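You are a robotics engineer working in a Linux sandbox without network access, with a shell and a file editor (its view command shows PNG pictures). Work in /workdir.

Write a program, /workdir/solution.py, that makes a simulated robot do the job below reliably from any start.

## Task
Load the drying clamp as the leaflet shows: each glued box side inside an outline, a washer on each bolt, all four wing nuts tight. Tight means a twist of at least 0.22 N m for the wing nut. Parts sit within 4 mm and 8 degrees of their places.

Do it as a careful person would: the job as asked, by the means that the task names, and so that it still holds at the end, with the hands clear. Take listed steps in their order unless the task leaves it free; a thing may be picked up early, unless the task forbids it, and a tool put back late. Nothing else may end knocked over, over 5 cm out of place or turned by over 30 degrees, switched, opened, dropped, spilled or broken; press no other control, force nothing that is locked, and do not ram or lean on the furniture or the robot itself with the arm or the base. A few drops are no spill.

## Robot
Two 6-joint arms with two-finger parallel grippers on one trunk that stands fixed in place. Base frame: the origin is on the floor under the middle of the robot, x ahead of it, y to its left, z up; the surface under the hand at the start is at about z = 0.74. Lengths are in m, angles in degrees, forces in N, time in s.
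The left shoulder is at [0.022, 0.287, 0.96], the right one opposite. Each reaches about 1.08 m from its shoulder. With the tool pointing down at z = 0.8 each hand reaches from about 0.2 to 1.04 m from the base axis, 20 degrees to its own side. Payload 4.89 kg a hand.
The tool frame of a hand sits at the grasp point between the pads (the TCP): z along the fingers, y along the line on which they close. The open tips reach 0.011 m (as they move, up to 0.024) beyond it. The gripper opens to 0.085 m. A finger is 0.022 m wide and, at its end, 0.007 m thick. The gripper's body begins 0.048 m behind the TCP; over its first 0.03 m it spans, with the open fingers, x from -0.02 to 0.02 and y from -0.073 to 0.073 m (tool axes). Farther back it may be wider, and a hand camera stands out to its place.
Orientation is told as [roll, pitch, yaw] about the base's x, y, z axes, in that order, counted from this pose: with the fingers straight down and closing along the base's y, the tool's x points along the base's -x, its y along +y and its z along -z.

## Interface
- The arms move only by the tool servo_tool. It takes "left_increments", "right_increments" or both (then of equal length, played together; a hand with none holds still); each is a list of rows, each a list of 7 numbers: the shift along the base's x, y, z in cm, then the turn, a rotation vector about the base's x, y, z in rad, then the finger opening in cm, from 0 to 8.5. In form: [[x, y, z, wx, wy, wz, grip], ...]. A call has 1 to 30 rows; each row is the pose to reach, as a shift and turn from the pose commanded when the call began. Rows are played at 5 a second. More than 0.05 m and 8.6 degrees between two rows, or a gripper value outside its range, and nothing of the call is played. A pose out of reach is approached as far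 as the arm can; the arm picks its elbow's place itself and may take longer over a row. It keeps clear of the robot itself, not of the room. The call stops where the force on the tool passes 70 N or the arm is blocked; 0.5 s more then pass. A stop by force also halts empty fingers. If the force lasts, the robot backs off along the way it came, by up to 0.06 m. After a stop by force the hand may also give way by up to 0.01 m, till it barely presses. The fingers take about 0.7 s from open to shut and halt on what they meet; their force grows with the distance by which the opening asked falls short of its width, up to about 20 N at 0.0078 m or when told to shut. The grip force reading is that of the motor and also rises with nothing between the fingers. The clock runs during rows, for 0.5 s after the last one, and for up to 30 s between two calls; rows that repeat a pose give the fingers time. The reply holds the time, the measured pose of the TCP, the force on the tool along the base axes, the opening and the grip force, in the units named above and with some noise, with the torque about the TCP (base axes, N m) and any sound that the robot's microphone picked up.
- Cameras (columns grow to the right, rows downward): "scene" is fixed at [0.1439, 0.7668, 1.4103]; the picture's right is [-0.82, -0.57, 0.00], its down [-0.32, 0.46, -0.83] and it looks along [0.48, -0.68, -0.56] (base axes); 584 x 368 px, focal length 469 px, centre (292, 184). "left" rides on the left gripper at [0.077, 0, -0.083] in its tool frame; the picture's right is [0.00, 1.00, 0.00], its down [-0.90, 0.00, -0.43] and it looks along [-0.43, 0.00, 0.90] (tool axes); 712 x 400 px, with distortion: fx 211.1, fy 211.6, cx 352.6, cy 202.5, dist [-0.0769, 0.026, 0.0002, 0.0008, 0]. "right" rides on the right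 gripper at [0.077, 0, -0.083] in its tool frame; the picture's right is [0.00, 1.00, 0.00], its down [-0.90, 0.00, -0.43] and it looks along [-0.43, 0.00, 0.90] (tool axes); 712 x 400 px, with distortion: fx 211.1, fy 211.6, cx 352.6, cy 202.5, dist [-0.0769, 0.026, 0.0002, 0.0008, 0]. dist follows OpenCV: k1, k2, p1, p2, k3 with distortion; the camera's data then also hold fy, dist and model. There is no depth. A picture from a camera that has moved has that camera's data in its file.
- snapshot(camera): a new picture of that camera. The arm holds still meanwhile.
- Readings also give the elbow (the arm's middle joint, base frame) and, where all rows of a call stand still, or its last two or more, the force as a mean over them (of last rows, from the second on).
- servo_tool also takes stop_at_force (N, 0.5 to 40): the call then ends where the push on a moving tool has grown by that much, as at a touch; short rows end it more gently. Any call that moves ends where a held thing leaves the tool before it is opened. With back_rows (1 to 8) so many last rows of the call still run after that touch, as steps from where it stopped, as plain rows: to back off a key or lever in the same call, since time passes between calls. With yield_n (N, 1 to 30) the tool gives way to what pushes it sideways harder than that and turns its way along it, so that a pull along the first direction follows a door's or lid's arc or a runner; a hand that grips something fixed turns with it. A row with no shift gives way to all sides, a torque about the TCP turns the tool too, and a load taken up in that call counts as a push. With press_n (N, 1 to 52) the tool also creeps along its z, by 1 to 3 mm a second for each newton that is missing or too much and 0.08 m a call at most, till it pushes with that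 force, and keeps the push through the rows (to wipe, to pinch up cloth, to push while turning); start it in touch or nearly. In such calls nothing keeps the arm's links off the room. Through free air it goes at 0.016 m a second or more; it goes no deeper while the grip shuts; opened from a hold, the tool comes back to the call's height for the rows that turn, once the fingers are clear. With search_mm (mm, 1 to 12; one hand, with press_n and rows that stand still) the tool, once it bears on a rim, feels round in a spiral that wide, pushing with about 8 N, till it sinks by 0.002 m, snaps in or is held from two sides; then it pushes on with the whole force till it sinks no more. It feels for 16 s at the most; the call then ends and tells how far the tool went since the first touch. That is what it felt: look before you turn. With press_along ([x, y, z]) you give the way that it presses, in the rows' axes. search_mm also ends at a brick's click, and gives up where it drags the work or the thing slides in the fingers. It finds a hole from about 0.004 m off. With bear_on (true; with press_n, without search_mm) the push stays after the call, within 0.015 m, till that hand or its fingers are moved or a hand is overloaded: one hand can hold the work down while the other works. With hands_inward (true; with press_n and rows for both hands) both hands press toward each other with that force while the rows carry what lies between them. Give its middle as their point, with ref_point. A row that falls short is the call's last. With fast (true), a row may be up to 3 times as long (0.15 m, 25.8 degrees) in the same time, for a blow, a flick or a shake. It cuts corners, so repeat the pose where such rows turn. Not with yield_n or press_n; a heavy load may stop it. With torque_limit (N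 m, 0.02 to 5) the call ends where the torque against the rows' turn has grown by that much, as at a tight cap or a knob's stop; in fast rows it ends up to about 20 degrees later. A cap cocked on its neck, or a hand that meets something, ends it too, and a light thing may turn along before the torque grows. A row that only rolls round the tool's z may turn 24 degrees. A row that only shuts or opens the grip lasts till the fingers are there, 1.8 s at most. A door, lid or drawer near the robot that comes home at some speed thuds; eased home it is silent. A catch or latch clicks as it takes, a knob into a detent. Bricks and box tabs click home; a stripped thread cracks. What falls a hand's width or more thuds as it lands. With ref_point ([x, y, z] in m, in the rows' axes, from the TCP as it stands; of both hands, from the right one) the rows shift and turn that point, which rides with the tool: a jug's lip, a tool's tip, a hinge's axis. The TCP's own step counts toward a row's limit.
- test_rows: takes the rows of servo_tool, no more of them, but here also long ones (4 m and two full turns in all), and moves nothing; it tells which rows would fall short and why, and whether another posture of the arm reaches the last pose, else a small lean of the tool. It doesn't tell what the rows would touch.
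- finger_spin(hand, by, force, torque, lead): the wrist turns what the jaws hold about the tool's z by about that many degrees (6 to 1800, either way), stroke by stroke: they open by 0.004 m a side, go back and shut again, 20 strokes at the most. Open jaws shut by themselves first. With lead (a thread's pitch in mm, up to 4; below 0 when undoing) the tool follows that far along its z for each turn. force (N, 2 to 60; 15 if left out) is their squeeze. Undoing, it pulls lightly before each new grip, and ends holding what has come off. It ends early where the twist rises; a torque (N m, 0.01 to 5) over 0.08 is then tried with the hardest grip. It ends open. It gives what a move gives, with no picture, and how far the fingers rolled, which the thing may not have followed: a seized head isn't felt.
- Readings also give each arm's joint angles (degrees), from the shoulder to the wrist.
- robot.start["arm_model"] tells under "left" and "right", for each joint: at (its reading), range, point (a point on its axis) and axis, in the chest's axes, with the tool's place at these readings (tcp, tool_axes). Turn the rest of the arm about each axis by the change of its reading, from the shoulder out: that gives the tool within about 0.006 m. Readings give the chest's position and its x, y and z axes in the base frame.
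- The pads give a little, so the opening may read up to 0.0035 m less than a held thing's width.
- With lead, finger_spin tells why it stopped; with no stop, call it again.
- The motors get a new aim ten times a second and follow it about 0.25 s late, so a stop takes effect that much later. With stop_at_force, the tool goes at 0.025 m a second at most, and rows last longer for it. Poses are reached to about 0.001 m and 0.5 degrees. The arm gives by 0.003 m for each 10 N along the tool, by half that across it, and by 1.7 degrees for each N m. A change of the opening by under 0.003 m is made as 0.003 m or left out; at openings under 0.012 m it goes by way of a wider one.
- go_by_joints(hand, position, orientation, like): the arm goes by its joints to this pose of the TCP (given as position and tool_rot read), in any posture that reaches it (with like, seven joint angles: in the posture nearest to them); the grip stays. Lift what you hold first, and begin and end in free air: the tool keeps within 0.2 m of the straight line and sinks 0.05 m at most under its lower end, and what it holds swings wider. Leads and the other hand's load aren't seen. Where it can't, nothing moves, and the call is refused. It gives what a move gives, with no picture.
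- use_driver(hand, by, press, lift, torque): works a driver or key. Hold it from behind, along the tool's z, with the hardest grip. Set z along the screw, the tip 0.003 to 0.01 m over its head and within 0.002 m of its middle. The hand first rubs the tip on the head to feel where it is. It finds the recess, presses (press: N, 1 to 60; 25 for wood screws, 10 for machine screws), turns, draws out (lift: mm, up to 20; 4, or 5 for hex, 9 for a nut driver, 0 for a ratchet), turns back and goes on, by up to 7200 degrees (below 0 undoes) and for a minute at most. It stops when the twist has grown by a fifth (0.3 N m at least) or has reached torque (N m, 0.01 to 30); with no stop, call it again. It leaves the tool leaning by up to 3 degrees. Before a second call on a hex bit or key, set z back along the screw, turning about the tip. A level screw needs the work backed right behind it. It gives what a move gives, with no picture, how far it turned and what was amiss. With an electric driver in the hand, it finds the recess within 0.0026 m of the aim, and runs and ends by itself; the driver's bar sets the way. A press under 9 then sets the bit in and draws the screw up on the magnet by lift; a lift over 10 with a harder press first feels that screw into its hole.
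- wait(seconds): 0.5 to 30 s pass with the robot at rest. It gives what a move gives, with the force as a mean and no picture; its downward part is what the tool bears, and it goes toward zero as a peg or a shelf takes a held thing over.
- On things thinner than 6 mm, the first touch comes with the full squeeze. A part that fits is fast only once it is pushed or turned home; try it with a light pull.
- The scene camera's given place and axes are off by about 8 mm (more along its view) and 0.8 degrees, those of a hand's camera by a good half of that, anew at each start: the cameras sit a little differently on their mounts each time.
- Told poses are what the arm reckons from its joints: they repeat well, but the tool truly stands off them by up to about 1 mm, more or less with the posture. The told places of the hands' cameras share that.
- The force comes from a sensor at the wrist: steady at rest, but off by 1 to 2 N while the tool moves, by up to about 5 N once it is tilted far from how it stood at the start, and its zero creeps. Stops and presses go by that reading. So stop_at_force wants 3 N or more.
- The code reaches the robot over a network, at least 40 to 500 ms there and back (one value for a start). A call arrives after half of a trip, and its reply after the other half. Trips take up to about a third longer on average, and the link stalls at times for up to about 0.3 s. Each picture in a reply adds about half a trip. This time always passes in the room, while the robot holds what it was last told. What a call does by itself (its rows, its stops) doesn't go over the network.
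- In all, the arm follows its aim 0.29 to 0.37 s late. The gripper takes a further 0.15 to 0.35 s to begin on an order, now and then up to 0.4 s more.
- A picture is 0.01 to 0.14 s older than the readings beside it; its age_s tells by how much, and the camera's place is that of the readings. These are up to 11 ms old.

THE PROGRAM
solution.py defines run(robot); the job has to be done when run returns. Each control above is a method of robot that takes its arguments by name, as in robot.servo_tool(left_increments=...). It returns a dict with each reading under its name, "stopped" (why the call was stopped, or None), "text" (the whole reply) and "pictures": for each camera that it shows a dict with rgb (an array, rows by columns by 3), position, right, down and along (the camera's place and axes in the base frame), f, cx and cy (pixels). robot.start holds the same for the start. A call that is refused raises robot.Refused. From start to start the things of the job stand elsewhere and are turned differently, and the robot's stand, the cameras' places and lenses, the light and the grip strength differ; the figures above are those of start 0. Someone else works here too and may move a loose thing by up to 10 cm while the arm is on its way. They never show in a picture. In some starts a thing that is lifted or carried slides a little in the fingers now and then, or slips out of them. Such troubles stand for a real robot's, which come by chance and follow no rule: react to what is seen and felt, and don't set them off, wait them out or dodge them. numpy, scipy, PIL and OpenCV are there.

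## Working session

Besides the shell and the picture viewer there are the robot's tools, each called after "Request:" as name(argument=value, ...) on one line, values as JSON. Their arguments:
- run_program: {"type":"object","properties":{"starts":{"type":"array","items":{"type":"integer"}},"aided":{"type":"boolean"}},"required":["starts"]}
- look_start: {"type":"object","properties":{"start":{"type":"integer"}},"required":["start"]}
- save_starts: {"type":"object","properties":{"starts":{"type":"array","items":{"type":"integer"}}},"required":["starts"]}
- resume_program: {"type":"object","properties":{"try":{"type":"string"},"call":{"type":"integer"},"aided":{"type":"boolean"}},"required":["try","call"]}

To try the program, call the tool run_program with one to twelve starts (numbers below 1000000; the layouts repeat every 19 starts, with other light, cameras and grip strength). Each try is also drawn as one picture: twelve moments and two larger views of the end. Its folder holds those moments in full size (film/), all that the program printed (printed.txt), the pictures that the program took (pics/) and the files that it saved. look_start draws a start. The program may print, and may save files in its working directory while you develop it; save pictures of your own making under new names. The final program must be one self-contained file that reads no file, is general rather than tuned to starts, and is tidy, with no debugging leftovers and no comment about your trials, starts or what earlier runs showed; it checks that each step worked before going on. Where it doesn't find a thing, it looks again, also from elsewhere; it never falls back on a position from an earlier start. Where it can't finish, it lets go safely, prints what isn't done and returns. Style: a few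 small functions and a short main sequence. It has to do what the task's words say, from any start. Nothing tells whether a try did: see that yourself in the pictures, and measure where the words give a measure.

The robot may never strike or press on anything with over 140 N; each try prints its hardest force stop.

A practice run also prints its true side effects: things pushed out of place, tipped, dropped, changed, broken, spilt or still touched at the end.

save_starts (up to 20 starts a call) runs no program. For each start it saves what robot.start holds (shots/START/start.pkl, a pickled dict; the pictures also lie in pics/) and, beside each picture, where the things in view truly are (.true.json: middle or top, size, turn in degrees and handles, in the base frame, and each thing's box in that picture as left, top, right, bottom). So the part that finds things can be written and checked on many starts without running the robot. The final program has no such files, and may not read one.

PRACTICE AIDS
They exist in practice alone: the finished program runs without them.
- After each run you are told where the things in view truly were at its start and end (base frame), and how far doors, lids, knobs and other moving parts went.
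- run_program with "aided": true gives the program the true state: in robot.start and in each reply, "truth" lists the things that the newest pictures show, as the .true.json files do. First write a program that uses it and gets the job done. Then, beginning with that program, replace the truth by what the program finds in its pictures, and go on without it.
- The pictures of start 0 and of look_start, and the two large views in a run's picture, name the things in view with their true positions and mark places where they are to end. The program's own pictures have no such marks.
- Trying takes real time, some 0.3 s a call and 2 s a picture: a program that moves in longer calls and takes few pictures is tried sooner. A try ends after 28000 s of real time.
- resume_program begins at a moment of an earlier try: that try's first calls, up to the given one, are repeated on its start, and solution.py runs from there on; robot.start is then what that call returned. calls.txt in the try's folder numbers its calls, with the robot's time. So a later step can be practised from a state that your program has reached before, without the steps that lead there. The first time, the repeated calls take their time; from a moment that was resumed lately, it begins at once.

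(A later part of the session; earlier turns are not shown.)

```bash
cd /workdir/dev; cat p9_nuts.py pa_main.py rec.py
```

```text
# ---------------------------------------------------------------- wing nuts

LEAD = 0.00125  # of the thread, for each turn
SNUG, TIGHT, ENOUGH = 0.12, 0.34, 0.28  # N m
PAST_WINGS = 0.052  # an opening at which the fingers clear the wings
STANDING_SPOTS = list(product((0.20, 0.12, 0.28, 0.04), (-0.26, -0.22, -0.30)))  # outward and ahead from the clamp


def resting_pitches(held):
    """The tool's pitches at which the held nut would come to stand, or else to lie flat; with the room each needs."""
    axis = (held.pose @ LAID_DOWN if held.kind is LYING_NUT else held.pose)[:3, 2]
    pitches = np.arange(-30, 75, 4) * DEG
    tilts = np.arccos([(turn(y=pitch) @ DOWN)[2, :3] @ axis for pitch in pitches])
    return [(pitches[k], room) for goal, most, room in ((0, 23 * DEG, 0.001), (np.pi / 2, 8 * DEG, -0.003))
            for k in np.argsort(abs(tilts - goal)) if abs(tilts[k] - goal) < most]


def standing_pose(job, arm, held, taker):
    """A tool pose that sets the held nut on the bare table in the taker's reach, or None."""
    obstacles = job.obstacles(arm)
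    spots = [arm.clamp[:3, 3] + [x, y * arm.outward, -BASE_HEIGHT] for y, x in STANDING_SPOTS]
    spots = [spot for spot in spots if taker.reaches(level(*spot[:2], TRANSIT) @ DOWN)
             and min(part.kind.shape.gap(carry(np.linalg.inv(part.pose), spot)) for part in obstacles) > 0.045]
    for (pitch, room), spot in product(resting_pitches(held), spots[:4]):
        tool = level(*spot, 75 * DEG * arm.outward) @ turn(y=pitch) @ DOWN
        points = carry(tool @ held.pose, held.kind.shape.points)
        tool = shift(*spot - [*points.mean(0)[:2], points[:, 2].min()]) @ tool
        if clearance(tool, PAST_WINGS, obstacles) > room:
            return tool
    return None


def stand_nut(job, taker):
    """Stands a nut where the taker can have it: a lying one is taken by its wing tips and turned upright."""
    arm = fetch(job, [NUT, LYING_NUT], lambda arm, held: standing_pose(job, arm, held, taker) is not None)
    if arm is None:
        raise Mishap("no wing nut was found that can be picked up")
    measure_hold(arm)
    tool = standing_pose(job, arm, arm.held, taker)
    if tool is None:
        raise Mishap("the wing nut can't be stood up as it is held")
    spot = Part(arm.held.kind, tool @ arm.held.pose).middle()
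    set_down(arm, tool)
    note('stood', (arm.pose[2, 3] - tool[2, 3]) * 1e3, slant(tool) / DEG, slant(arm.pose @ arm.held.pose @ (LAID_DOWN if arm.held.kind is LYING_NUT else np.eye(4))) / DEG, arm.force)
    let_go(arm, 0.016)
    arm.opening = 0.085
    views = [arm.look_at(spot, yaw * arm.outward, TRANSIT) for yaw in (np.pi / 2, 0)]
    job.loose += detect([NUT, LYING_NUT], views, spot[:2] - 0.05, spot[:2] + 0.05, [job.table(arm)])[:1]
    note('stands', job.loose[-1].kind is NUT, job.loose[-1].pose[:3, 3], spot, job.loose[-1].support)


def approach_to(job, seat):
    """The arm that reaches a seat with the least lean of its tool, and the seat leant by that much."""
    for angle, arm in product(np.arange(0, 6, 0.5) * DEG, job.arms):
        tip = level(*(arm.clamp @ seat)[:2, 3], arm.clamp[2, 3] + BOLT_LENGTH + 0.010)
        pan = arm.posture(tip @ DOWN).pan - heading(arm.clamp)
        leant = seat @ turn(angle * np.sin(pan), -angle * np.cos(pan))
        tip[:3, :3] = (arm.clamp @ leant)[:3, :3]
        if arm.posture(tip @ shift(z=NUT.tips + tip_reach(NUT.width)) @ DOWN).stretch < 0.809:
            return arm, leant
    raise Failed("a bolt is out of reach")


def catch_thread(arm, place):
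    """Sets the held nut on its bolt and turns it under a light push, till it withstands a pull."""
    tips = arm.clamp[2, 3] + BOLT_LENGTH
    place = place @ turn(z=160 * DEG - arm.posture(arm.pose).roll)
    for aside in SPIRAL[:8]:
        arm.settle(tool_for(arm, place, tips + 0.003, aside))
        arm.feel(tool_for(arm, place, tips - 0.004, aside), step=0.002)
        note('on bolt', ((arm.pose @ arm.held.pose)[2, 3] - tips) * 1e3, arm.force, arm.torque)
        arm.spin(250 * DEG, 10 * DEG, press_n=4, torque_limit=2 * SNUG)
        note('turned', ((arm.pose @ arm.held.pose)[2, 3] - tips) * 1e3, arm.posture(arm.pose).roll / DEG, arm.force, arm.torque)
        nut = arm.pose @ arm.held.pose
        if arm.feel(shift(z=0.005) @ arm.aim, 6, 0.002):
            note('holds', ((arm.pose @ arm.held.pose)[2, 3] - tips) * 1e3, arm.force, arm.torque)
            return nut
    raise Mishap("the wing nut doesn't catch its thread")


def start_nut(job, seat):
    """Brings a nut to a bolt and starts it on the thread."""
    arm, leant = approach_to(job, seat)
    places = [leant @ turn(z=yaw * DEG) for yaw in range(0, 360, 30)]
    for _ in range(4):
        if fetch(job, [NUT], lambda arm, held: slant(held.pose) < DEG and choose_place(job, arm, held, places) is not None, arm):
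            nut = np.linalg.inv(arm.clamp) @ catch_thread(arm, hover(job, arm, places))
            job.stack.append(Part(NUT, level(*seat[:2, 3], nut[2, 3], heading(nut))))
            return let_go(arm, PAST_WINGS - NUT.width)
        stand_nut(job, arm)
    raise Mishap("no wing nut stays upright")


def inspect_nut(job, arm, nut):
    """Looks how high a nut sits on its bolt and how its wings stand."""
    arm.opening = 0.085
    pose = arm.clamp @ nut.pose
    views = [arm.look_at(pose[:3, 3], yaw * DEG, TRANSIT) for yaw in (50, -50)]
    fits = [fit_shape(NUT_SHAPE, pose @ turn(z=yaw * DEG), views, [0.0007, 0.0007, 0.0015, 0.005, 0.005, 0.15])
            for yaw in range(-45, 46, 15)]
    fit = max(fits, key=lambda fit: fit.support)
    note('nut', [round(float(f.support), 2) for f in fits], six(departure(pose, fit.pose)), (np.linalg.inv(arm.clamp) @ fit.pose)[2, 3] * 1e3)
    if fit.support < 0.3:
        raise Mishap("a wing nut is not seen on its bolt")
    nut.pose = nut.pose @ nudge(departure(pose, fit.pose) * [0, 0, 1, 0, 0, 1])


def grip_nut(arm, axis, nut):
    """Takes a nut on its bolt by the boss, with half a turn of the wrist in hand."""
    tools = [shift(z=nut.pose[2, 3] - axis[2, 3]) @ arm.clamp @ axis @ turn(z=heading(nut.pose) + yaw)
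             @ shift(z=NUT.tips + tip_reach(NUT.width)) @ DOWN for yaw in (np.pi / 2, -np.pi / 2)]
    tool = min(tools, key=lambda tool: abs(wrap(arm.posture(tool).roll - 78 * DEG)))
    arm.opening = PAST_WINGS
    if arm.pose[2, 3] > tool[2, 3] + 0.01:
        arm.travel(tool)
        if arm.feel(tool, 5):
            raise Mishap("the fingers met something beside a wing nut")
    else:
        arm.grip(PAST_WINGS)
        arm.spin(arm.posture(arm.aim).roll - arm.posture(tool).roll)
    arm.settle(tool)
    arm.grip(0.0)
    if arm.width < NUT.width - 0.005:
        raise Mishap("the fingers missed a wing nut on its bolt")


def drive_nut(job, seat, nut, torque):
    """Turns a nut, half a turn at a time, till the twist reaches the torque; returns the twist."""
    arm, axis = approach_to(job, seat)
    inspect_nut(job, job.take_turn(arm), nut)
    for _ in range(40):
        grip_nut(arm, axis, nut)
        slack, before = arm.torque[2], arm.posture(arm.pose).roll
        stroke = (min(np.pi, before + 170 * DEG),) if torque == SNUG else (np.pi / 2, 3 * DEG)
        stopped = arm.spin(*stroke, torque_limit=torque)
        turned = before - arm.posture(arm.pose).roll
        note('stroke', stopped, round(turned / DEG), arm.width * 1e3, nut.pose[2, 3] * 1e3, arm.force, arm.torque, slack)
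        nut.pose = nut.pose @ level(0, 0, -min(turned * LEAD / (2 * np.pi), nut.pose[2, 3] - seat[2, 3]), -turned)
        if stopped:
            twist = arm.torque[2] - slack
            let_go(arm, PAST_WINGS - NUT.width)
            return twist
    raise Mishap("a wing nut turns on and on")


# ---------------------------------------------------------------- the job

def leaflet():
    """The parts in the leaflet's order, each with the poses in the base's frame at which it lies right."""
    steps, z = [], 0.0
    for kind in (SIDE, CAUL, SIDE, CAUL, SIDE, CAUL, BATTEN, WASHER):
        spots = {CAUL: [(0, 0)], WASHER: BOLTS}.get(kind, [(0.048, 0), (-0.048, 0)])
        yaws = np.arange(0, 360, 15 if kind is WASHER else 180) * DEG
        steps += [(kind, [level(*spot, z, yaw) for yaw in yaws]) for spot in spots]
        z += kind.shape.prisms[0].top[0, 2]
    return steps, [level(*BOLTS[k], z) for k in (0, 2, 1, 3)]


def load(job, kind, places):
    arm = fetch(job, [kind], lambda arm, held: choose_place(job, arm, held, places) is not None)
    if arm is None:
        raise Mishap(f"no {kind.name} was found that can be picked up")
    put(job, arm, places)


def clear_hand(arm):
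    """Returns what the hand still holds to where it was taken, and gets the hand clear."""
    if arm.held and arm.width > arm.held.kind.width - 0.006:
        set_down(arm, arm.taken_at)
    let_go(arm, 0.008 if arm.held or arm.width > 0.02 else PAST_WINGS - NUT.width)


def look_round(job):
    for arm in job.arms:
        job.take_turn(arm).opening = 0.085
        if clamp_has_moved(job, arm, arm.look_at(arm.clamp[:3, 3], 0, TRANSIT)):
            relocate_clamp(job, arm)
        survey(job, arm)


def attempt(job, step, *arguments):
    """Does a step; after a mishap it clears the hands, looks round and tries again."""
    for tries_left in range(3, -1, -1):
        try:
            if job.shaken:
                for arm in job.arms:
                    clear_hand(arm)
                if job.arms[1].clamp is not None:
                    look_round(job)
                job.shaken = False
            return step(job, *arguments)
        except Mishap as mishap:
            print(f"Mishap: {mishap}.")
            job.shaken = True
            if not tries_left:
                raise


def run(robot):
    job = Job(robot)
    for arm in job.arms:
        attempt(job, calibrate, arm)
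    for arm in job.arms:
        attempt(job, survey, arm)
    save(job)
    rest(job)


def rest(job):
    steps, seats = leaflet()
    for kind, places in steps[len(job.stack):]:
        attempt(job, load, kind, places)
        save(job)
    if len(job.stack) == len(steps):
        attempt(job, survey, job.arms[0])
    for seat in seats[len(job.stack) - len(steps):]:
        attempt(job, start_nut, seat)
        attempt(job, drive_nut, seat, job.stack[-1], SNUG)
        save(job)
    for seat, nut in 2 * list(zip(seats, job.stack[-4:])):
        note('twist', attempt(job, drive_nut, seat, nut, TIGHT))
    for arm in job.arms:
        arm.park()


import pickle as _pk, sys
_log = []
_tag = ['']
_look = Arm.look
def _rec(self):
    r = self.robot.snapshot(camera=self.side)
    pic = r['pictures'][self.side]
    d = {k: v for k, v in pic.items() if k != 'rgb'}
    d['png'] = cv2.imencode('.png', np.ascontiguousarray(pic['rgb']))[1]
    with open('views.pkl', 'ab') as f:
        _pk.dump(dict(pic=d, side=self.side, mount=self.mount, tool=self.pose, width=self.width, tag=_tag[0] or sys._getframe(1).f_code.co_name + '<' + sys._getframe(2).f_code.co_name, truth=r.get('truth'), clamp=self.clamp, held=(self.held.kind.name, self.held.kind is LYING_NUT, self.held.pose) if self.held else None), f)
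    _log.append(1)
    v = View(pic, self.mount, self.pose, self.width, self.held); v.n = len(_log) - 1
    return v
Arm.look = _rec
def show(a, tag):
    e = Rotation.from_matrix((a.pose @ DOWN)[:3, :3]).as_euler('xyz', degrees=True)
    print(tag, a.pose[:3, 3].round(4), e.round(1), 'w', a.width, 'f', a.force, 't', a.torque)
def tool(x, y, z, yaw=0, pitch=0): return level(x, y, z, yaw*DEG) @ turn(y=pitch*DEG) @ DOWN
def six(d): return np.round(np.asarray(d)*np.r_[[1e3]*3, [1/DEG]*3], 1).tolist()
def note(*a): print('#%d' % len(_log), *[np.round(x, 3).tolist() if isinstance(x, (float, np.ndarray)) else x for x in a])
_calls = [0]
_init = Job.__init__
class _Counted:
    def __init__(self, robot): self._r = robot
    def __getattr__(self, k):
        v = getattr(self._r, k)
        if k in ('servo_tool', 'snapshot', 'wait', 'finger_spin', 'test_rows', 'go_by_joints'):
            def f(*a, **kw):
                _calls[0] += 1
                r = v(*a, **kw)
                if r.get('stopped') and 'as much as was asked' not in r['stopped']: print('   [call %d stopped: %s]' % (_calls[0], r['stopped'][:150]))
                snd = [l for l in r.get('text', '').split('\n') if 'sound' in l.lower()]
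                if snd: print('   [call %d %s]' % (_calls[0], snd))
                return r
            return f
        return v
def _init2(self, robot): _init(self, _Counted(robot))
Job.__init__ = _init2
_KINDS = dict(LEAFLET=LEAFLET, BASE=BASE, BOARD=BOARD, CAUL=CAUL, SIDE=SIDE, BATTEN=BATTEN, WASHER=WASHER, NUT=NUT, LYING_NUT=LYING_NUT)
def _enc(p): return [k for k, v in _KINDS.items() if v is p.kind][0], p.pose.tolist(), float(p.support)
def save(job):
    print('--- saved at call', _calls[0], 'stack', len(job.stack))
    with open('state_%d.py' % _calls[0], 'w') as f:
        f.write('\nSTATE = ' + repr(dict(arms=[(a.mount.tolist(), a.clamp.tolist(), min(9., float(a.wall))) for a in job.arms], boards=[_enc(p) for p in [job.leaflet] + job.boards], loose=[_enc(p) for p in job.loose], stack=[_enc(p) for p in job.stack], calls=_calls[0])) + '\n')
def restore(robot):
    job = Job(robot)
    for a, (m, c, w) in zip(job.arms, STATE['arms']): a.mount, a.clamp, a.wall = np.array(m), np.array(c), w
    for k in ('boards', 'loose', 'stack'): setattr(job, k, [Part(_KINDS[n], np.array(p), s) for n, p, s in STATE[k]])
    job.leaflet = job.boards.pop(0)
    _calls[0] = STATE['calls']
    return job
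```

```bash
cd /workdir/dev; cat p3_shapes.py p4_view.py p5_calib.py
```

```text
# ---------------------------------------------------------------- shapes

STEP, DARK_LINE, BRIGHT_LINE = 0, 1, -1


def rectangle(half_x, half_y, x=0.0, y=0.0):
    return np.array([[1, 1], [-1, 1], [-1, -1], [1, -1]]) * [half_x, half_y] + [x, y]


def circle(radius, x=0.0, y=0.0):
    angles = np.arange(16) * np.pi / 8
    return 1.01 * radius * np.c_[np.cos(angles), np.sin(angles)] + [x, y]


def edge_samples(start, end, face_a, face_b, spacing, look=STEP, rounded=False):
    """Rows of: a point on the edge, its direction, the two faces' normals, its look, its roundness."""
    count = max(1, round(np.linalg.norm(end - start) / spacing))
    return [[*(start + (end - start) * (k + 0.5) / count), *unit(end - start), *face_a, *face_b, look, rounded]
            for k in range(count)]


class Prism:
    """A convex, anticlockwise outline drawn out from z = low to z = high, with lines or holes in its top face."""

    def __init__(self, outline, low, high, pose=np.eye(4), marks=()):
        outline = np.asarray(outline)
        sides = np.roll(outline, -1, 0) - outline
        normals = np.vstack([unit(np.c_[sides[:, 1], -sides[:, 0], 0 * sides[:, 0]]), [0, 0, 1], [0, 0, -1]])
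        self.bottom, self.top = (carry(pose, np.c_[outline, np.full(len(outline), z)]) for z in (low, high))
        self.marks = [(carry(pose, np.c_[mark, np.full(len(mark), high)]), look) for mark, look in marks]
        self.normals = normals @ pose[:3, :3].T
        self.offsets = (self.normals * np.vstack([self.top, self.top[0], self.bottom[0]])).sum(1)

    def moved(self, pose):
        prism = copy(self)
        prism.bottom, prism.top = carry(pose, self.bottom), carry(pose, self.top)
        prism.marks = [(carry(pose, corners), look) for corners, look in self.marks]
        prism.normals = self.normals @ pose[:3, :3].T
        prism.offsets = self.offsets + prism.normals @ pose[:3, 3]
        return prism

    def edges(self, spacing):
        rows, (*walls, up, down) = [], self.normals
        for k, wall in enumerate(walls):
            after = (k + 1) % len(walls)
            rows += edge_samples(self.top[k], self.top[after], wall, up, spacing)
            rows += edge_samples(self.bottom[k], self.bottom[after], wall, down, spacing)
            rows += edge_samples(self.bottom[k], self.top[k], wall, walls[k - 1], spacing,
                                 rounded=wall @ walls[k - 1] > 0.9)
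        for corners, look in self.marks:
            for start, end in zip(corners, np.roll(corners, -1, 0)):
                rows += edge_samples(start, end, up, up, spacing, look)
        return rows

    def gap(self, points):
        """About how far points lie outside; below zero inside."""
        return (points @ self.normals.T - self.offsets).max(-1)

    def hides(self, eye, points, margin):
        """Which of the points the prism, grown by the margin, hides from the eye."""
        rate = (points - eye) @ self.normals.T + 1e-12
        crossing = (self.offsets + margin - self.normals @ eye) / rate
        enter = np.where(rate < 0, crossing, 0).max(1)
        return enter < np.minimum(np.where(rate > 0, crossing, 1).min(1), 1)


class Shape:
    """A rigid thing made of prisms, with samples along its edges."""

    def __init__(self, prisms, spacing):
        self.prisms = prisms
        self.samples = np.array([row for prism in prisms for row in prism.edges(spacing)])
        self.points = self.samples[:, :3]

    def gap(self, points):
        return np.min([prism.gap(points) for prism in self.prisms], 0)

    def hides(self, eye, points, margin):
        return np.any([prism.hides(eye, points, margin) for prism in self.prisms], 0)

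    def seen_from(self, eye):
        """The edge samples that an eye sees, both in the shape's own frame."""
        rays = unit(eye - self.points)
        a, b = ((rays * self.samples[:, k:k + 3]).sum(1) > 0 for k in (6, 9))
        samples = self.samples[np.where(self.samples[:, 13] > 0, a ^ b, a | b)]
        return samples[~self.hides(eye, samples[:, :3], -0.0003)]


@lru_cache(None)
def gripper_shape(millimetres):
    """The gripper with its camera at an opening, in the tool's frame."""
    half, tip = millimetres / 2000, tip_reach(millimetres / 1000)
    sideways = turn(*np.full(3, 2 * np.pi / 3 / np.sqrt(3)))  # outlines in y and z, drawn out along x
    outlines = [
        ([(half, tip - 0.04), (half + 0.0075, tip - 0.04), (half + 0.0075, tip), (half, tip)], 0.011),
        ([(half + 0.004, tip - 0.05), (half + 0.017, tip - 0.05), (half + 0.013, tip - 0.022),
          (half + 0.004, tip - 0.015)], 0.011),
        ([(0.006, -0.085), (0.055 + half / 2.5, -0.085), (0.056 + half / 2.5, -0.055), (half + 0.030, tip - 0.046),
          (half + 0.002, tip - 0.037)], 0.020)]
    prisms = [Prism(outline, -width, width, turn(z=angle) @ sideways)
              for outline, width in outlines for angle in (0, np.pi)]
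    prisms += [Prism(circle(0.04), -0.30, -0.062), Prism(rectangle(0.03, 0.016, 0.07), -0.13, -0.072)]
    return Shape(prisms, 0.01)


BASE_HEIGHT, BOLT_LENGTH = 0.014, 0.084
SIDE_HEIGHT, CAUL_HEIGHT, BATTEN_HEIGHT, WASHER_HEIGHT = 0.012, 0.006, 0.018, 0.002
BOLTS = rectangle(0.048, 0.051)
OUTLINES = [rectangle(0.026, 0.037, x) for x in (0.048, -0.048)]
WING = np.array([(6.7, 1.7), (16.2, 7.2), (19.4, 14.1), (18.0, 20.7), (12.0, 20.8), (5.4, 9.2)]) / 1000
LAID_DOWN = shift(0, 0.0141, 0.0075) @ turn(z=-np.pi / 2) @ turn(y=np.pi / 2)  # a nut's frame in a lying nut's


def nut_shape(pose):
    wings = [Prism(WING, -0.0015, 0.0015, pose @ turn(z=angle) @ turn(x=np.pi / 2)) for angle in (np.pi / 2, -np.pi / 2)]
    return Shape([Prism(circle(0.0077), 0, 0.010, pose, [(circle(0.004), STEP)])] + wings, 0.002)


# The base's frame lies in its top face. Every other frame lies in the underside, x the way that the fingers close.
BASE_SHAPE = Shape([Prism(rectangle(0.0897, 0.0697), -BASE_HEIGHT, 0, marks=[(line, BRIGHT_LINE) for line in OUTLINES])]
                   + [Prism(circle(0.0039, *bolt), 0, BOLT_LENGTH) for bolt in BOLTS], 0.007)
LEAFLET_SHAPE = Shape([Prism(rectangle(0.15, 0.235, 0.15), -0.03, 0, turn(y=-60 * DEG))], 0.015)
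BOARD_SHAPE = Shape([Prism(rectangle(0.160, 0.140), 0, 0.006)], 0.015)
SIDE_SHAPE = Shape([Prism(rectangle(0.024, 0.035), 0, SIDE_HEIGHT)], 0.004)
CAUL_SHAPE = Shape([Prism(rectangle(0.078, 0.064), 0, CAUL_HEIGHT, marks=[(line, DARK_LINE) for line in OUTLINES]
                          + [(circle(0.0047, *bolt), STEP) for bolt in BOLTS]),
                    Prism(rectangle(0.006, 0.030), CAUL_HEIGHT, 0.016)], 0.006)
BATTEN_SHAPE = Shape([Prism(rectangle(0.013, 0.066), 0, BATTEN_HEIGHT,
                            marks=[(circle(0.0047, 0, y), STEP) for y in (0.051, -0.051)])], 0.005)
WASHER_SHAPE = Shape([Prism(circle(0.012), 0, WASHER_HEIGHT, marks=[(circle(0.0042), STEP)])], 0.002)
RAIL_SHAPE = Shape([Prism(rectangle(0.004, 0.022), -0.008, 0)], 0.002)
NUT_SHAPE, LYING_NUT_SHAPE = nut_shape(np.eye(4)), nut_shape(LAID_DOWN)


# ---------------------------------------------------------------- fitting shapes to pictures

class View:
    """A hand camera's picture, with the hand's pose and opening when it was taken."""

    def __init__(self, picture, mount, tool, opening, held):
        axes = np.column_stack([picture["right"], picture["down"], picture["along"]])
        self.told = shift(*picture["position"])
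        self.told[:3, :3] = Rotation.from_matrix(axes).as_matrix()
        self.camera, self.tool = self.told @ mount, tool
        self.screens = [(held.kind.shape, tool @ held.pose)] if held else []
        self.gripper = gripper_shape(round(1000 * min(opening, 0.085)))
        self.focal = np.array([picture["f"], picture.get("fy", picture["f"])])
        self.centre = np.array([picture["cx"], picture["cy"]])
        self.lens = picture.get("dist", np.zeros(5))
        self.rgb = np.asarray(picture["rgb"], np.float32)
        self.tones = self.rgb @ np.float32([[1 / 3, 1.5, 0.6], [1 / 3, -1.5, 0.6], [1 / 3, 0, -1.2]])

    def project(self, points, camera=None):
        local = carry(np.linalg.inv(self.camera if camera is None else camera), points)
        x, y = np.moveaxis(local[..., :2] / np.maximum(local[..., 2:], 1e-3), -1, 0)
        k1, k2, p1, p2, k3 = self.lens
        square = x * x + y * y
        radial = 1 + square * (k1 + square * (k2 + square * k3))
        return np.stack([x * radial + 2 * p1 * x * y + p2 * (square + 2 * x * x),
                         y * radial + 2 * p2 * x * y + p1 * (square + 2 * y * y)], -1) * self.focal + self.centre

    def shows(self, points):
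        """Which points are in the picture, not behind the fingers or what they hold."""
        pixels = self.project(points)
        inside = np.all((pixels > 4) & (pixels < np.array(self.rgb.shape[1::-1]) - 5), -1)
        inside &= unit(points - self.camera[:3, 3]) @ self.camera[:3, 2] > 0.45
        to_tool = np.linalg.inv(self.tool)
        eye, local = carry(to_tool, self.camera[:3, 3]), carry(to_tool, points[inside])
        inside[inside] = ~np.any([prism.hides(eye, local, 0.0008) for prism in self.gripper.prisms[:-1]], 0)
        for shape, pose in self.screens:
            to_shape = np.linalg.inv(pose)
            inside &= ~shape.hides(carry(to_shape, self.camera[:3, 3]), carry(to_shape, points), 0.001)
        return inside

    def colour(self, points):
        """The median colour at those of the points that show, or None."""
        pixels = self.project(points[self.shows(points)]).round().astype(int)
        return np.median(self.rgb[pixels[:, 1], pixels[:, 0]], 0) if len(pixels) else None


class Probe:
    """How strongly a picture shows each edge of a shape, at offsets across the edge's expected place."""

    def __init__(self, view, shape, pose, reach):
        samples = shape.seen_from(carry(np.linalg.inv(pose), view.camera[:3, 3]))
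        self.expected = len(samples)
        samples = samples[view.shows(carry(pose, samples[:, :3]))]
        self.view, self.points, look = view, samples[:, :3], samples[:, 12:13]
        self.pixels = view.project(carry(pose, self.points))
        along = unit(view.project(carry(pose, self.points + 1e-4 * samples[:, 3:6])) - self.pixels)
        self.across = along[:, ::-1] * [1, -1]
        self.slopes = np.stack([self.offsets(pose @ nudge(step)) / 1e-4 for step in 1e-4 * np.eye(6)], 1)

        self.reach, steps = reach, np.arange(-reach - 3, reach + 3.1, 0.5)
        grid = (self.pixels[:, None, None] + steps[:, None, None] * self.across[:, None, None]
                + np.array([-1.2, 0, 1.2])[:, None] * along[:, None, None])
        profile = np.stack([map_coordinates(view.tones[..., k], [grid[..., 1], grid[..., 0]], order=1, mode="nearest")
                            for k in range(3)], -1).mean(2)
        step = np.linalg.norm(gaussian_filter1d(profile, 1.5, axis=1, order=1), axis=2) * 2
        line = np.maximum(look * gaussian_filter1d(profile[..., 0], 2.0, axis=1, order=2), 0) * 8
        self.contrast = np.where(look == STEP, step, line)[:, 6:-6]
        floor = 3 + 0.04 * gaussian_filter1d(profile[..., 0], 4, axis=1)[:, 6:-6]
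        self.strength = self.contrast ** 2 / (self.contrast ** 2 + floor ** 2)
        self.strength *= (self.contrast / (maximum_filter1d(self.contrast, 7, axis=1) + 1e-6)) ** 2

    def offsets(self, pose, camera=None):
        return ((self.view.project(carry(pose, self.points), camera) - self.pixels) * self.across).sum(1)

    def peaks(self):
        """Each edge's offset in pixels, and how far it can be trusted."""
        rows, last = np.arange(len(self.points)), self.contrast.shape[1] - 1
        best = (self.contrast * np.exp(-np.linspace(-0.8, 0.8, last + 1) ** 2)).argmax(1).clip(1, last - 1)
        before, at, after = (self.contrast[rows, best + k] for k in (-1, 0, 1))
        fraction = 0.5 * (before - after) / np.minimum(before - 2 * at + after, -1e-6)
        return (best + fraction.clip(-1.5, 1.5)) / 2 - self.reach, self.strength[rows, best] * (abs(fraction) < 1.5)


@dataclass
class Fit:
    pose: np.ndarray
    support: float  # the share of the edges in view that the pictures bear out
    in_view: float  # the share of the shape's edges that are in view
    latest: float  # the support in the last picture alone


def departure(guess, pose):
    local = np.linalg.inv(guess) @ pose
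    return np.r_[local[:3, 3], Rotation.from_matrix(local[:3, :3]).as_rotvec()]


def search_pose(probes, pose, spread):
    """The pose near this one under which the probed edges are strongest, by ever closer random tries."""
    random = np.random.default_rng(0)
    slopes = np.vstack([probe.slopes for probe in probes])
    strength, reach = np.vstack([probe.strength for probe in probes]), probes[0].reach
    rows, tries = np.arange(len(slopes)), random.normal(size=(1500, 6)) * spread
    for blur in (3.0, 2.2, 1.5, 1.0, 0.7):
        columns = (2 * (tries @ slopes.T + reach)).round().astype(int).clip(0, 4 * reach)
        score = gaussian_filter1d(strength, blur, axis=1)[rows, columns].mean(1)
        best = tries[np.argsort(0.003 * ((tries / spread) ** 2).sum(1) - score)[:40]]
        pairs = random.integers(40, size=(3, 600))
        tries = np.vstack([best, best[pairs[0] // 2] + 0.6 * (best[pairs[1]] - best[pairs[2]])])
    return pose @ nudge(best[0])


def fit_shape(shape, guess, views, spread):
    """Fits a shape's pose to pictures; spread tells how far off the guess may be, in the shape's axes."""
    pose, spread = guess, np.asarray(spread)
    for reach in (14, 2, 2, 2):
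        probes = [Probe(view, shape, pose, reach) for view in views]
        if sum(len(probe.points) for probe in probes) < 12:
            return Fit(guess, 0.0, 0.0, 0.0)
        if reach > 2:
            pose = search_pose(probes, pose, spread)
            continue
        offsets, trust = np.hstack([probe.peaks() for probe in probes])
        slopes, change = np.vstack([probe.slopes for probe in probes]), np.zeros(6)
        for _ in range(5):
            weights = 2 * trust / (1 + ((offsets - slopes @ change) / 0.5) ** 2)
            change = np.linalg.solve(slopes.T * weights @ slopes + np.diag(spread ** -2.0),
                                     slopes.T @ (weights * offsets) - departure(guess, pose) / spread ** 2)
        pose = pose @ nudge(change)
    support = trust * np.exp(-(offsets - slopes @ change) ** 2 / 1.5)
    latest = support[len(support) - len(probes[-1].points):]
    return Fit(pose, support.mean(), len(support) / sum(probe.expected for probe in probes), latest.sum() / max(1, len(latest)))


def fit_mount(views, guesses, top):
    """The camera's true place on its mount and the base's pose, from pictures of the base and its felt top."""
    base = level(*np.median([guess[:2, 3] for guess in guesses], 0), top, heading(guesses[0]))
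    guesses = [guess @ turn(z=np.pi * (guess[:3, 0] @ base[:3, 0] < 0)) for guess in guesses]
    probes = [Probe(view, BASE_SHAPE, guess, 2) for view, guess in zip(views, guesses)]
    peaks = [probe.peaks() for probe in probes]

    def misfit(x):
        pose, mount = base @ nudge(x[6:]), nudge(x[:6])
        return np.hstack([(probe.offsets(pose, probe.view.told @ mount) - offsets) * np.sqrt(trust)
                          for probe, (offsets, trust) in zip(probes, peaks)])

    x = np.zeros(12)
    for scale in (10, 1, 0.5, 0.3, 0.3, 0.3):
        weights = 1 / np.sqrt(1 + (misfit(x) / scale) ** 2)
        x = least_squares(lambda x: np.r_[weights * misfit(x), x[8] / 1e-5, x[9:11] / 0.001], x, x_scale=1e-3).x
    return nudge(x[:6]), base @ nudge(x[6:])
```

```bash
cd /workdir/dev; cat p6_find.py p7_scene.py
```

```text
# ---------------------------------------------------------------- finding parts

class Plan:
    """Pictures laid out on level planes, as maps of how strong the edges of each of eight directions are."""

    def __init__(self, views, corner, far_corner, cell, taken):
        self.views, self.cell, self.layers = views, cell, {}
        self.border = int(0.22 / cell)
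        self.grid = np.stack(np.meshgrid(*(np.arange(a, b, cell) for a, b in zip(corner, far_corner)), [TABLE + 0.015],
                                         indexing="ij"), -1)[:, :, 0]
        self.free = np.all([np.ones(self.grid.shape[:2])] + [~part.covers(self.grid, 0.004) for part in taken], 0)
        self.weights = []
        for view in views:
            rays = view.camera[:3, 3] - self.grid[::4, ::4]
            shown = view.shows(self.grid[::4, ::4].reshape(-1, 3)).reshape(rays.shape[:2])
            weight = cv2.erode(np.uint8(shown), np.ones((3, 3))) * (rays[..., 2] / (rays ** 2).sum(-1)) ** 2
            self.weights.append(cv2.resize(np.float32(weight), self.grid.shape[1::-1]))

    def layer(self, z):
        z = round(z / 0.003)
        if z not in self.layers:
            total = 0
            for view, weight in zip(self.views, self.weights):
                pixels = np.float32(view.project(np.dstack([self.grid[..., :2], np.full(weight.shape, 0.003 * z)])))
                total = total + weight * edge_maps(cv2.remap(view.tones, pixels, None, cv2.INTER_LINEAR))
            self.layers[z] = np.pad(total * self.free / (sum(self.weights) + 1), [(0, 0)] + 2 * [(self.border, self.border)])
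        return self.layers[z]

    def match(self, shape, rest, yaws, count):
        """The places where the shape's upper edges fit best, resting so and turned by one of the yaws."""
        samples = shape.seen_from(carry(np.linalg.inv(rest), rest[:3, 3] + [0, 0, 0.5]))
        rows, columns = self.grid.shape[:2]
        scores = np.zeros((len(yaws), rows, columns), np.float32)
        for score, yaw in zip(scores, yaws):
            pose = turn(z=yaw) @ rest
            points, ways = carry(pose, samples[:, :3]), samples[:, 3:6] @ pose[:3, :3].T
            directions = (np.arctan2(ways[:, 1], ways[:, 0]) / np.pi * 8).round().astype(int) % 8
            for direction in set(directions):
                total, group = np.zeros_like(score), points[directions == direction]
                for (i, j), z in zip((group[:, :2] / self.cell).round().astype(int) + self.border, group[:, 2]):
                    total += self.layer(z)[direction, i:i + rows, j:j + columns]
                score += np.sqrt(np.maximum(total, 0) * len(group))
        best = scores.max(0) / len(samples)
        likely = (best > 0.2) & self.free
        if np.ptp(shape.points, axis=0).max() < 0.05:  # unlike a straight rim, a small part has edges of all directions
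            edges = self.layer(points[:, 2].mean())[:, self.border:-self.border, self.border:-self.border]
            best *= np.min([cv2.GaussianBlur(np.maximum(map_, 0), None, 0.008 / self.cell) for map_ in edges], 0) ** 0.3
        i, j = np.nonzero((best == cv2.dilate(best, np.ones((11, 11)))) & likely)
        peaks = sorted(zip(best[i, j], i, j), reverse=True)[:count]
        return [(score, level(*self.grid[i, j, :2], 0, yaws[scores[:, i, j].argmax()]) @ rest) for score, i, j in peaks]


def edge_maps(tones):
    """For eight directions, how clearly a sharp edge runs that way at or beside each pixel."""
    fine, coarse = (cv2.GaussianBlur(tones, None, blur) for blur in (0.7, 2.5))
    dx, dy, wide_dx, wide_dy = (cv2.Sobel(image, -1, *order) / 8 for image in (fine, coarse) for order in ((0, 1), (1, 0)))
    sharp = np.maximum(1 - np.sqrt((wide_dx ** 2 + wide_dy ** 2).sum(2) / ((dx ** 2 + dy ** 2).sum(2) + 1e-3)), 0) ** 2
    xx, xy, yy = (cv2.GaussianBlur((a * b).sum(2) * sharp, None, 0.7) for a, b in ((dx, dx), (dx, dy), (dy, dy)))
    floor = xx + yy + (1.0 + 0.012 * coarse[..., 0]) ** 2
    maps = []
    for angle in np.arange(8) * np.pi / 4:
        agreement = np.maximum((yy - xx) * np.float32(np.cos(angle)) - xy * np.float32(2 * np.sin(angle)), 0) / floor
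        maps.append(agreement ** 2)
    maps = np.array(maps)
    return maps - 0.5 * np.roll(maps, 4, 0)


@dataclass(eq=False)
class Kind:
    """A kind of thing: how it is told in pictures, and how it is held."""
    name: str
    shape: Shape
    support: float = 0.0  # the least support with which a fit counts as found
    yaws: int = 1  # how many yaws in a half turn the search tries
    cell: float = 0.002  # the grain of the search
    width: float = 0.0  # between the pads
    tips: float = 0.0  # the finger tips' height above the underside
    shifts: tuple = (0,)  # millimetres by which the grip may lie off the middle
    pitches: tuple = (0, 6, -6, 12, -12, 18, -18, 25, -25)
    brown: bool = False

    def rests(self, floor):
        """The poses in which it may rest on a surface."""
        if self is WASHER:
            return [shift(z=floor + 0.008), shift(z=floor)]
        if self is LYING_NUT:
            return [turn(z=yaw) @ rest for yaw in (0, np.pi)
                    for rest in (shift(z=floor), shift(z=floor - 0.003) @ turn(x=27 * DEG))]
        return [shift(z=floor + (BASE_HEIGHT if self.name == BASE.name else 0))]

    def spread(self):
        """How far a searched pose may be off."""
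        return np.array([0.002, 0.002, 0.002, *{NUT: [0.08] * 3, LYING_NUT: [0.12] * 3, WASHER: [0.03, 0.03, 1e-4],
                                                BOARD: [0.002, 0.002, 0.02]}.get(self, [0.06, 0.06, 0.04])])


BASE = Kind("clamp base", BASE_SHAPE, 0.38, 60, 0.002)
LEAFLET = Kind("leaflet", LEAFLET_SHAPE)
BOARD = Kind("board", BOARD_SHAPE, 0.42, 90, 0.003)
CAUL = Kind("caul", CAUL_SHAPE, 0.5, 60, 0.002, 0.012, 0.008, (0, 10, -10))
SIDE = Kind("box side", SIDE_SHAPE, 0.55, 24, 0.0016, 0.048, 0.002, (0, 10, -10, 20, -20), brown=True)
BATTEN = Kind("batten", BATTEN_SHAPE, 0.58, 60, 0.0016, 0.026, 0.004, (0, 12, -12, 24, -24), brown=True)
WASHER = Kind("washer", WASHER_SHAPE, 0.52, 1, 0.0012, 0.024, -0.003)
NUT = Kind("wing nut", NUT_SHAPE, 0.42, 12, 0.0012, 0.015, 0.003, pitches=(0, 14, -14, 26, -26))
LYING_NUT = Kind("wing nut", LYING_NUT_SHAPE, 0.42, 12, 0.0012, 0.0388, 0.003, (0, 3, -3, 6, -6), (0, 5, -5, 14, -14, 20, -20, 27, -27, 35, -35))


@dataclass(eq=False)
class Part:
    kind: Kind
    pose: np.ndarray
    support: float = 1.0

    def middle(self):
        return carry(self.pose, self.kind.shape.points.mean(0))

    def covers(self, points, margin=0.0):
        """Whether points lie over or under the part."""
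        local = (points - self.middle())[..., :2] @ self.pose[:2, :2]
        return np.all(abs(local) < np.ptp(self.kind.shape.points[:, :2], axis=0) / 2 + margin, -1)


def looks_right(part, views):
    """Card and wood have to be brown: a printed outline has their shape, but not their colour."""
    if not part.kind.brown:
        return True
    top = part.kind.shape.prisms[0].top
    colours = [view.colour(carry(part.pose, 0.4 * top + 0.6 * top.mean(0))) for view in views]
    colours = [colour[0] / (colour[2] + 1) for colour in colours if colour is not None]
    return bool(colours) and np.median(colours) > 1.5


def guesses(plan, kind, floors):
    """The likeliest poses of a kind of part, up to three at each spot."""
    yaws = np.arange(kind.yaws) * np.pi / kind.yaws
    matches = [match for floor in floors for rest in kind.rests(floor) for match in plan.match(kind.shape, rest, yaws, 20)]
    parts = []
    for _, pose in sorted(matches, key=lambda match: -match[0]):
        guess = Part(kind, pose)
        near = sum(np.linalg.norm(guess.middle() - part.middle()) < 0.015 for part in parts)
        if near < 3 and looks_right(guess, plan.views):
            parts.append(guess)
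    return parts[:30]


def detect(kinds, views, low, high, floors, taken=()):
    """The parts of these kinds that the pictures show between two corners, the clearest first."""
    plan, fits, found = Plan(views, low, high, kinds[0].cell, taken), [], []
    for kind in kinds:
        for guess in guesses(plan, kind, floors):
            fit = fit_shape(kind.shape, guess.pose, views, kind.spread())
            if fit.support > kind.support and fit.in_view > 0.6 / len(views):
                fits.append(Part(kind, fit.pose, fit.support))
    for part in sorted(fits, key=lambda part: -part.support):
        if not any(other.covers(part.middle(), 0.008) for other in found):
            found.append(part)
    return found


# ---------------------------------------------------------------- keeping track of the table

PARTS_LIST = [(3, CAUL), (2, BATTEN), (6, SIDE), (4, WASHER), (4, NUT, LYING_NUT)]
SURVEY_SPOTS = [(-0.24, 0.30), (-0.15, 0.16), (-0.06, 0.34), (0.03, 0.18), (0.12, 0.32)]  # from the clamp, outward
ON_TABLE = np.array([0.002, 0.002, 1e-5, 1e-5, 1e-5, 0.02])  # how far the clamp's pose may be off
CALIBRATION_VIEWS = [(-135, 0.05), (-45, -0.05), (45, 0.05), (135, -0.05)]  # yaw, and how far the base is off centre


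class Job:
    """The two arms and what is known of the things on the table."""

    def __init__(self, robot):
        self.arms = [Arm(robot, "left"), Arm(robot, "right")]
        self.leaflet, self.boards, self.loose = None, [], []
        self.stack = []  # the parts loaded so far, posed in the base's frame
        self.misses = []  # the spots at which a pick has failed
        self.surveys = 0
        self.shaken = False  # whether a mishap has made all this doubtful

    def take_turn(self, arm):
        """Gets the other arm out of the way."""
        for other in self.arms:
            if other is not arm and (other.pose[0, 3] > 0.41 or other.pose[1, 3] * other.outward < 0.4):
                other.park()
        return arm

    def nearer_arm(self, point):
        return self.arms[int(point[1] < self.arms[0].clamp[1, 3] - 0.03)]

    def table(self, arm):
        """The table's height as the arm's camera sees it."""
        return arm.clamp[2, 3] - BASE_HEIGHT

    def clamp_kind(self):
        """The base with all that is loaded on it, as one thing."""
        prisms = [prism.moved(part.pose) for part in self.stack for prism in part.kind.shape.prisms]
        return Kind(BASE.name, Shape(BASE_SHAPE.prisms + prisms, 0.007), 0.38, 60, 0.002)

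    def obstacles(self, arm):
        loaded = [Part(part.kind, arm.clamp @ part.pose) for part in self.stack]
        return [self.leaflet, Part(BASE, arm.clamp)] + self.boards + self.loose + loaded


def find_clamp(job, arm):
    """The clamp's rough pose, from high above."""
    kind = job.clamp_kind()
    for x, y in ((0.72, -0.03), (0.60, 0.08), (0.82, -0.12), (0.82, 0.10), (0.58, -0.15)):
        view = arm.look_at([x, y, TABLE], 0, 1.0)
        found = detect([kind], [view], (x - 0.2, y - 0.25), (x + 0.2, y + 0.25), TABLE + np.array([-0.008, 0, 0.008]))
        if found:
            return found[0].pose
    raise Failed("the clamp's base was not found")


def circle_clamp(arm, pose):
    """Pictures of the clamp from four sides."""
    pan = arm.posture(level(*pose[:3, 3]) @ DOWN).pan
    return [arm.look_at(carry(level(*pose[:3, 3], pan + yaw * DEG), [0, aside, 0]), pan + yaw * DEG, TRANSIT)
            for yaw, aside in CALIBRATION_VIEWS]


def touch_base(arm, pose):
    """The height of the base's top, felt with shut fingers."""
    pan = arm.posture(level(*pose[:3, 3]) @ DOWN).pan
    tool = level(*pose[:2, 3], TABLE + BASE_HEIGHT + tip_reach(0), pan + wrap(heading(pose) - pan, np.pi / 2)) @ DOWN
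    arm.opening = 0.0
    arm.travel(tool)
    touched = arm.feel(shift(z=0.008) @ tool, 6) or arm.feel(shift(z=-0.008) @ tool, step=0.002)
    top = arm.pose[2, 3] - tip_reach(0)
    arm.rise()
    arm.opening = 0.085
    if not touched or top > TABLE + BASE_HEIGHT + 0.007:
        raise Mishap("the clamp's base was not felt where it was seen")
    return top


def calibrate(job, arm):
    """Measures the base and, by it, how the arm's camera sits on its mount."""
    rough = find_clamp(job, job.take_turn(arm))
    views, guesses = [], []
    for view in circle_clamp(arm, rough):
        found = detect([BASE], [view], rough[:2, 3] - 0.04, rough[:2, 3] + 0.04, TABLE + np.array([-0.008, 0, 0.008]))
        if found:
            views.append(view)
            guesses.append(found[0].pose)
    if len(views) < 3:
        raise Mishap("the clamp's base was not seen from enough sides")
    top = touch_base(arm, fit_mount(views, guesses, TABLE + BASE_HEIGHT)[1])
    mount, base = fit_mount(views, guesses, top)
    for view in views:
        view.camera = view.told @ mount
    if fit_shape(BASE_SHAPE, base, views, ON_TABLE / 4).support < 0.45:
        raise Mishap("the pictures of the clamp's base disagree")
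    other = job.arms[0].clamp
    arm.mount, arm.clamp = mount, base @ turn(z=np.pi * (other is not None and other[:3, 0] @ base[:3, 0] < 0))
    note('calibrated', arm.side, six(departure(np.eye(4), mount)), arm.clamp[:3, 3], heading(arm.clamp) / DEG, len(views))


def clamp_has_moved(job, arm, view):
    fit = fit_shape(job.clamp_kind().shape, arm.clamp, [view], ON_TABLE)
    note('clamp', fit.support, fit.in_view, six(departure(arm.clamp, fit.pose))[:2], six(departure(arm.clamp, fit.pose))[5])
    change = carry(fit.pose, BASE_SHAPE.points) - carry(arm.clamp, BASE_SHAPE.points)
    return (fit.in_view > 0.08 and fit.support < 0.25) or np.linalg.norm(change, axis=1).max() * fit.in_view > 0.0018


def relocate_clamp(job, arm):
    """Measures the clamp anew after it has been moved."""
    rough = find_clamp(job, arm)
    rough = level(*rough[:2, 3], arm.clamp[2, 3], heading(arm.clamp) + wrap(heading(rough) - heading(arm.clamp), np.pi))
    fit = fit_shape(job.clamp_kind().shape, rough, circle_clamp(arm, rough), 2 * ON_TABLE)
    if fit.support < 0.38:
        raise Mishap("the clamp was not seen clearly")
    change = fit.pose @ np.linalg.inv(arm.clamp)
    for each in job.arms:
        each.clamp = change @ each.clamp


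def rail_direction(washer, views):
    """The washer's pose, turned so that the fingers close across the rail under it."""
    poses = [washer @ turn(z=angle) for angle in np.arange(0, 180, 7.5) * DEG]
    return max(poses, key=lambda pose: sum(Probe(view, RAIL_SHAPE, pose, 2).peaks()[1].sum() for view in views))


def pale_begins(views, start, end, across):
    """The point on the way from start to end at which the table gives way to something pale."""
    points, tones = np.linspace(start, end, 80), []
    for point in points:
        colours = [view.colour(np.linspace(point - across, point + across, 40)) for view in views]
        tones.append(np.median([colour.min() for colour in colours if colour is not None] or tones[-1:] or 0))
    return points[gaussian_filter1d(tones, 1.5, order=1).argmax()]


def survey(job, arm):
    """Looks over an arm's half of the table for the parts not yet loaded; each time from slightly other spots."""
    job.take_turn(arm).opening = 0.085
    job.surveys += 1
    aside = 0.04 * np.array([np.cos(2.4 * job.surveys), np.sin(2.4 * job.surveys), 0])
    centre, table = arm.clamp[:3, 3] - [0, 0, BASE_HEIGHT], job.table(arm)
    views = [arm.look_at(centre + aside + [x, y * arm.outward, 0], 0, TRANSIT + 0.02) for x, y in SURVEY_SPOTS]
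    if job.leaflet is None:
        job.leaflet = Part(LEAFLET, shift(*pale_begins(views, centre + [0.06, 0, 0], centre + [0.3, 0, 0], [0, 0.1, 0])))
    if arm.side == "right" and arm.wall == np.inf:
        arm.wall = -pale_begins(views, centre - [0, 0.44, 0], centre - [0, 0.76, 0], [0.25, 0, 0])[1]
        note('wall', arm.wall, job.leaflet.pose[:3, 3])
    for view in views:
        view.screens.append((LEAFLET_SHAPE, job.leaflet.pose))
    low, high = np.sort(centre[:2] + np.array([[-0.38, -0.08], [0.30, 0.58]]) * [1, arm.outward], 0)
    job.boards, job.loose = ([part for part in parts if job.nearer_arm(part.middle()) is not arm]
                             for parts in (job.boards, job.loose))
    job.boards += detect([BOARD], views, low, high, [table], [Part(BASE, arm.clamp)])[:1]
    for count, *kinds in PARTS_LIST:
        if sum(part.kind in kinds for part in job.stack) == count:
            continue
        for part in detect(kinds, views, low, high, [table, table + 0.006], job.loose + [Part(BASE, arm.clamp)]):
            if part.kind is WASHER:
                part.pose = rail_direction(part.pose, views)
            job.loose.append(part)
            note('found', part.kind.name, part.pose[:3, 3], round(heading(part.pose) / DEG), round(slant(part.pose) / DEG), part.support, part.kind is LYING_NUT)
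```

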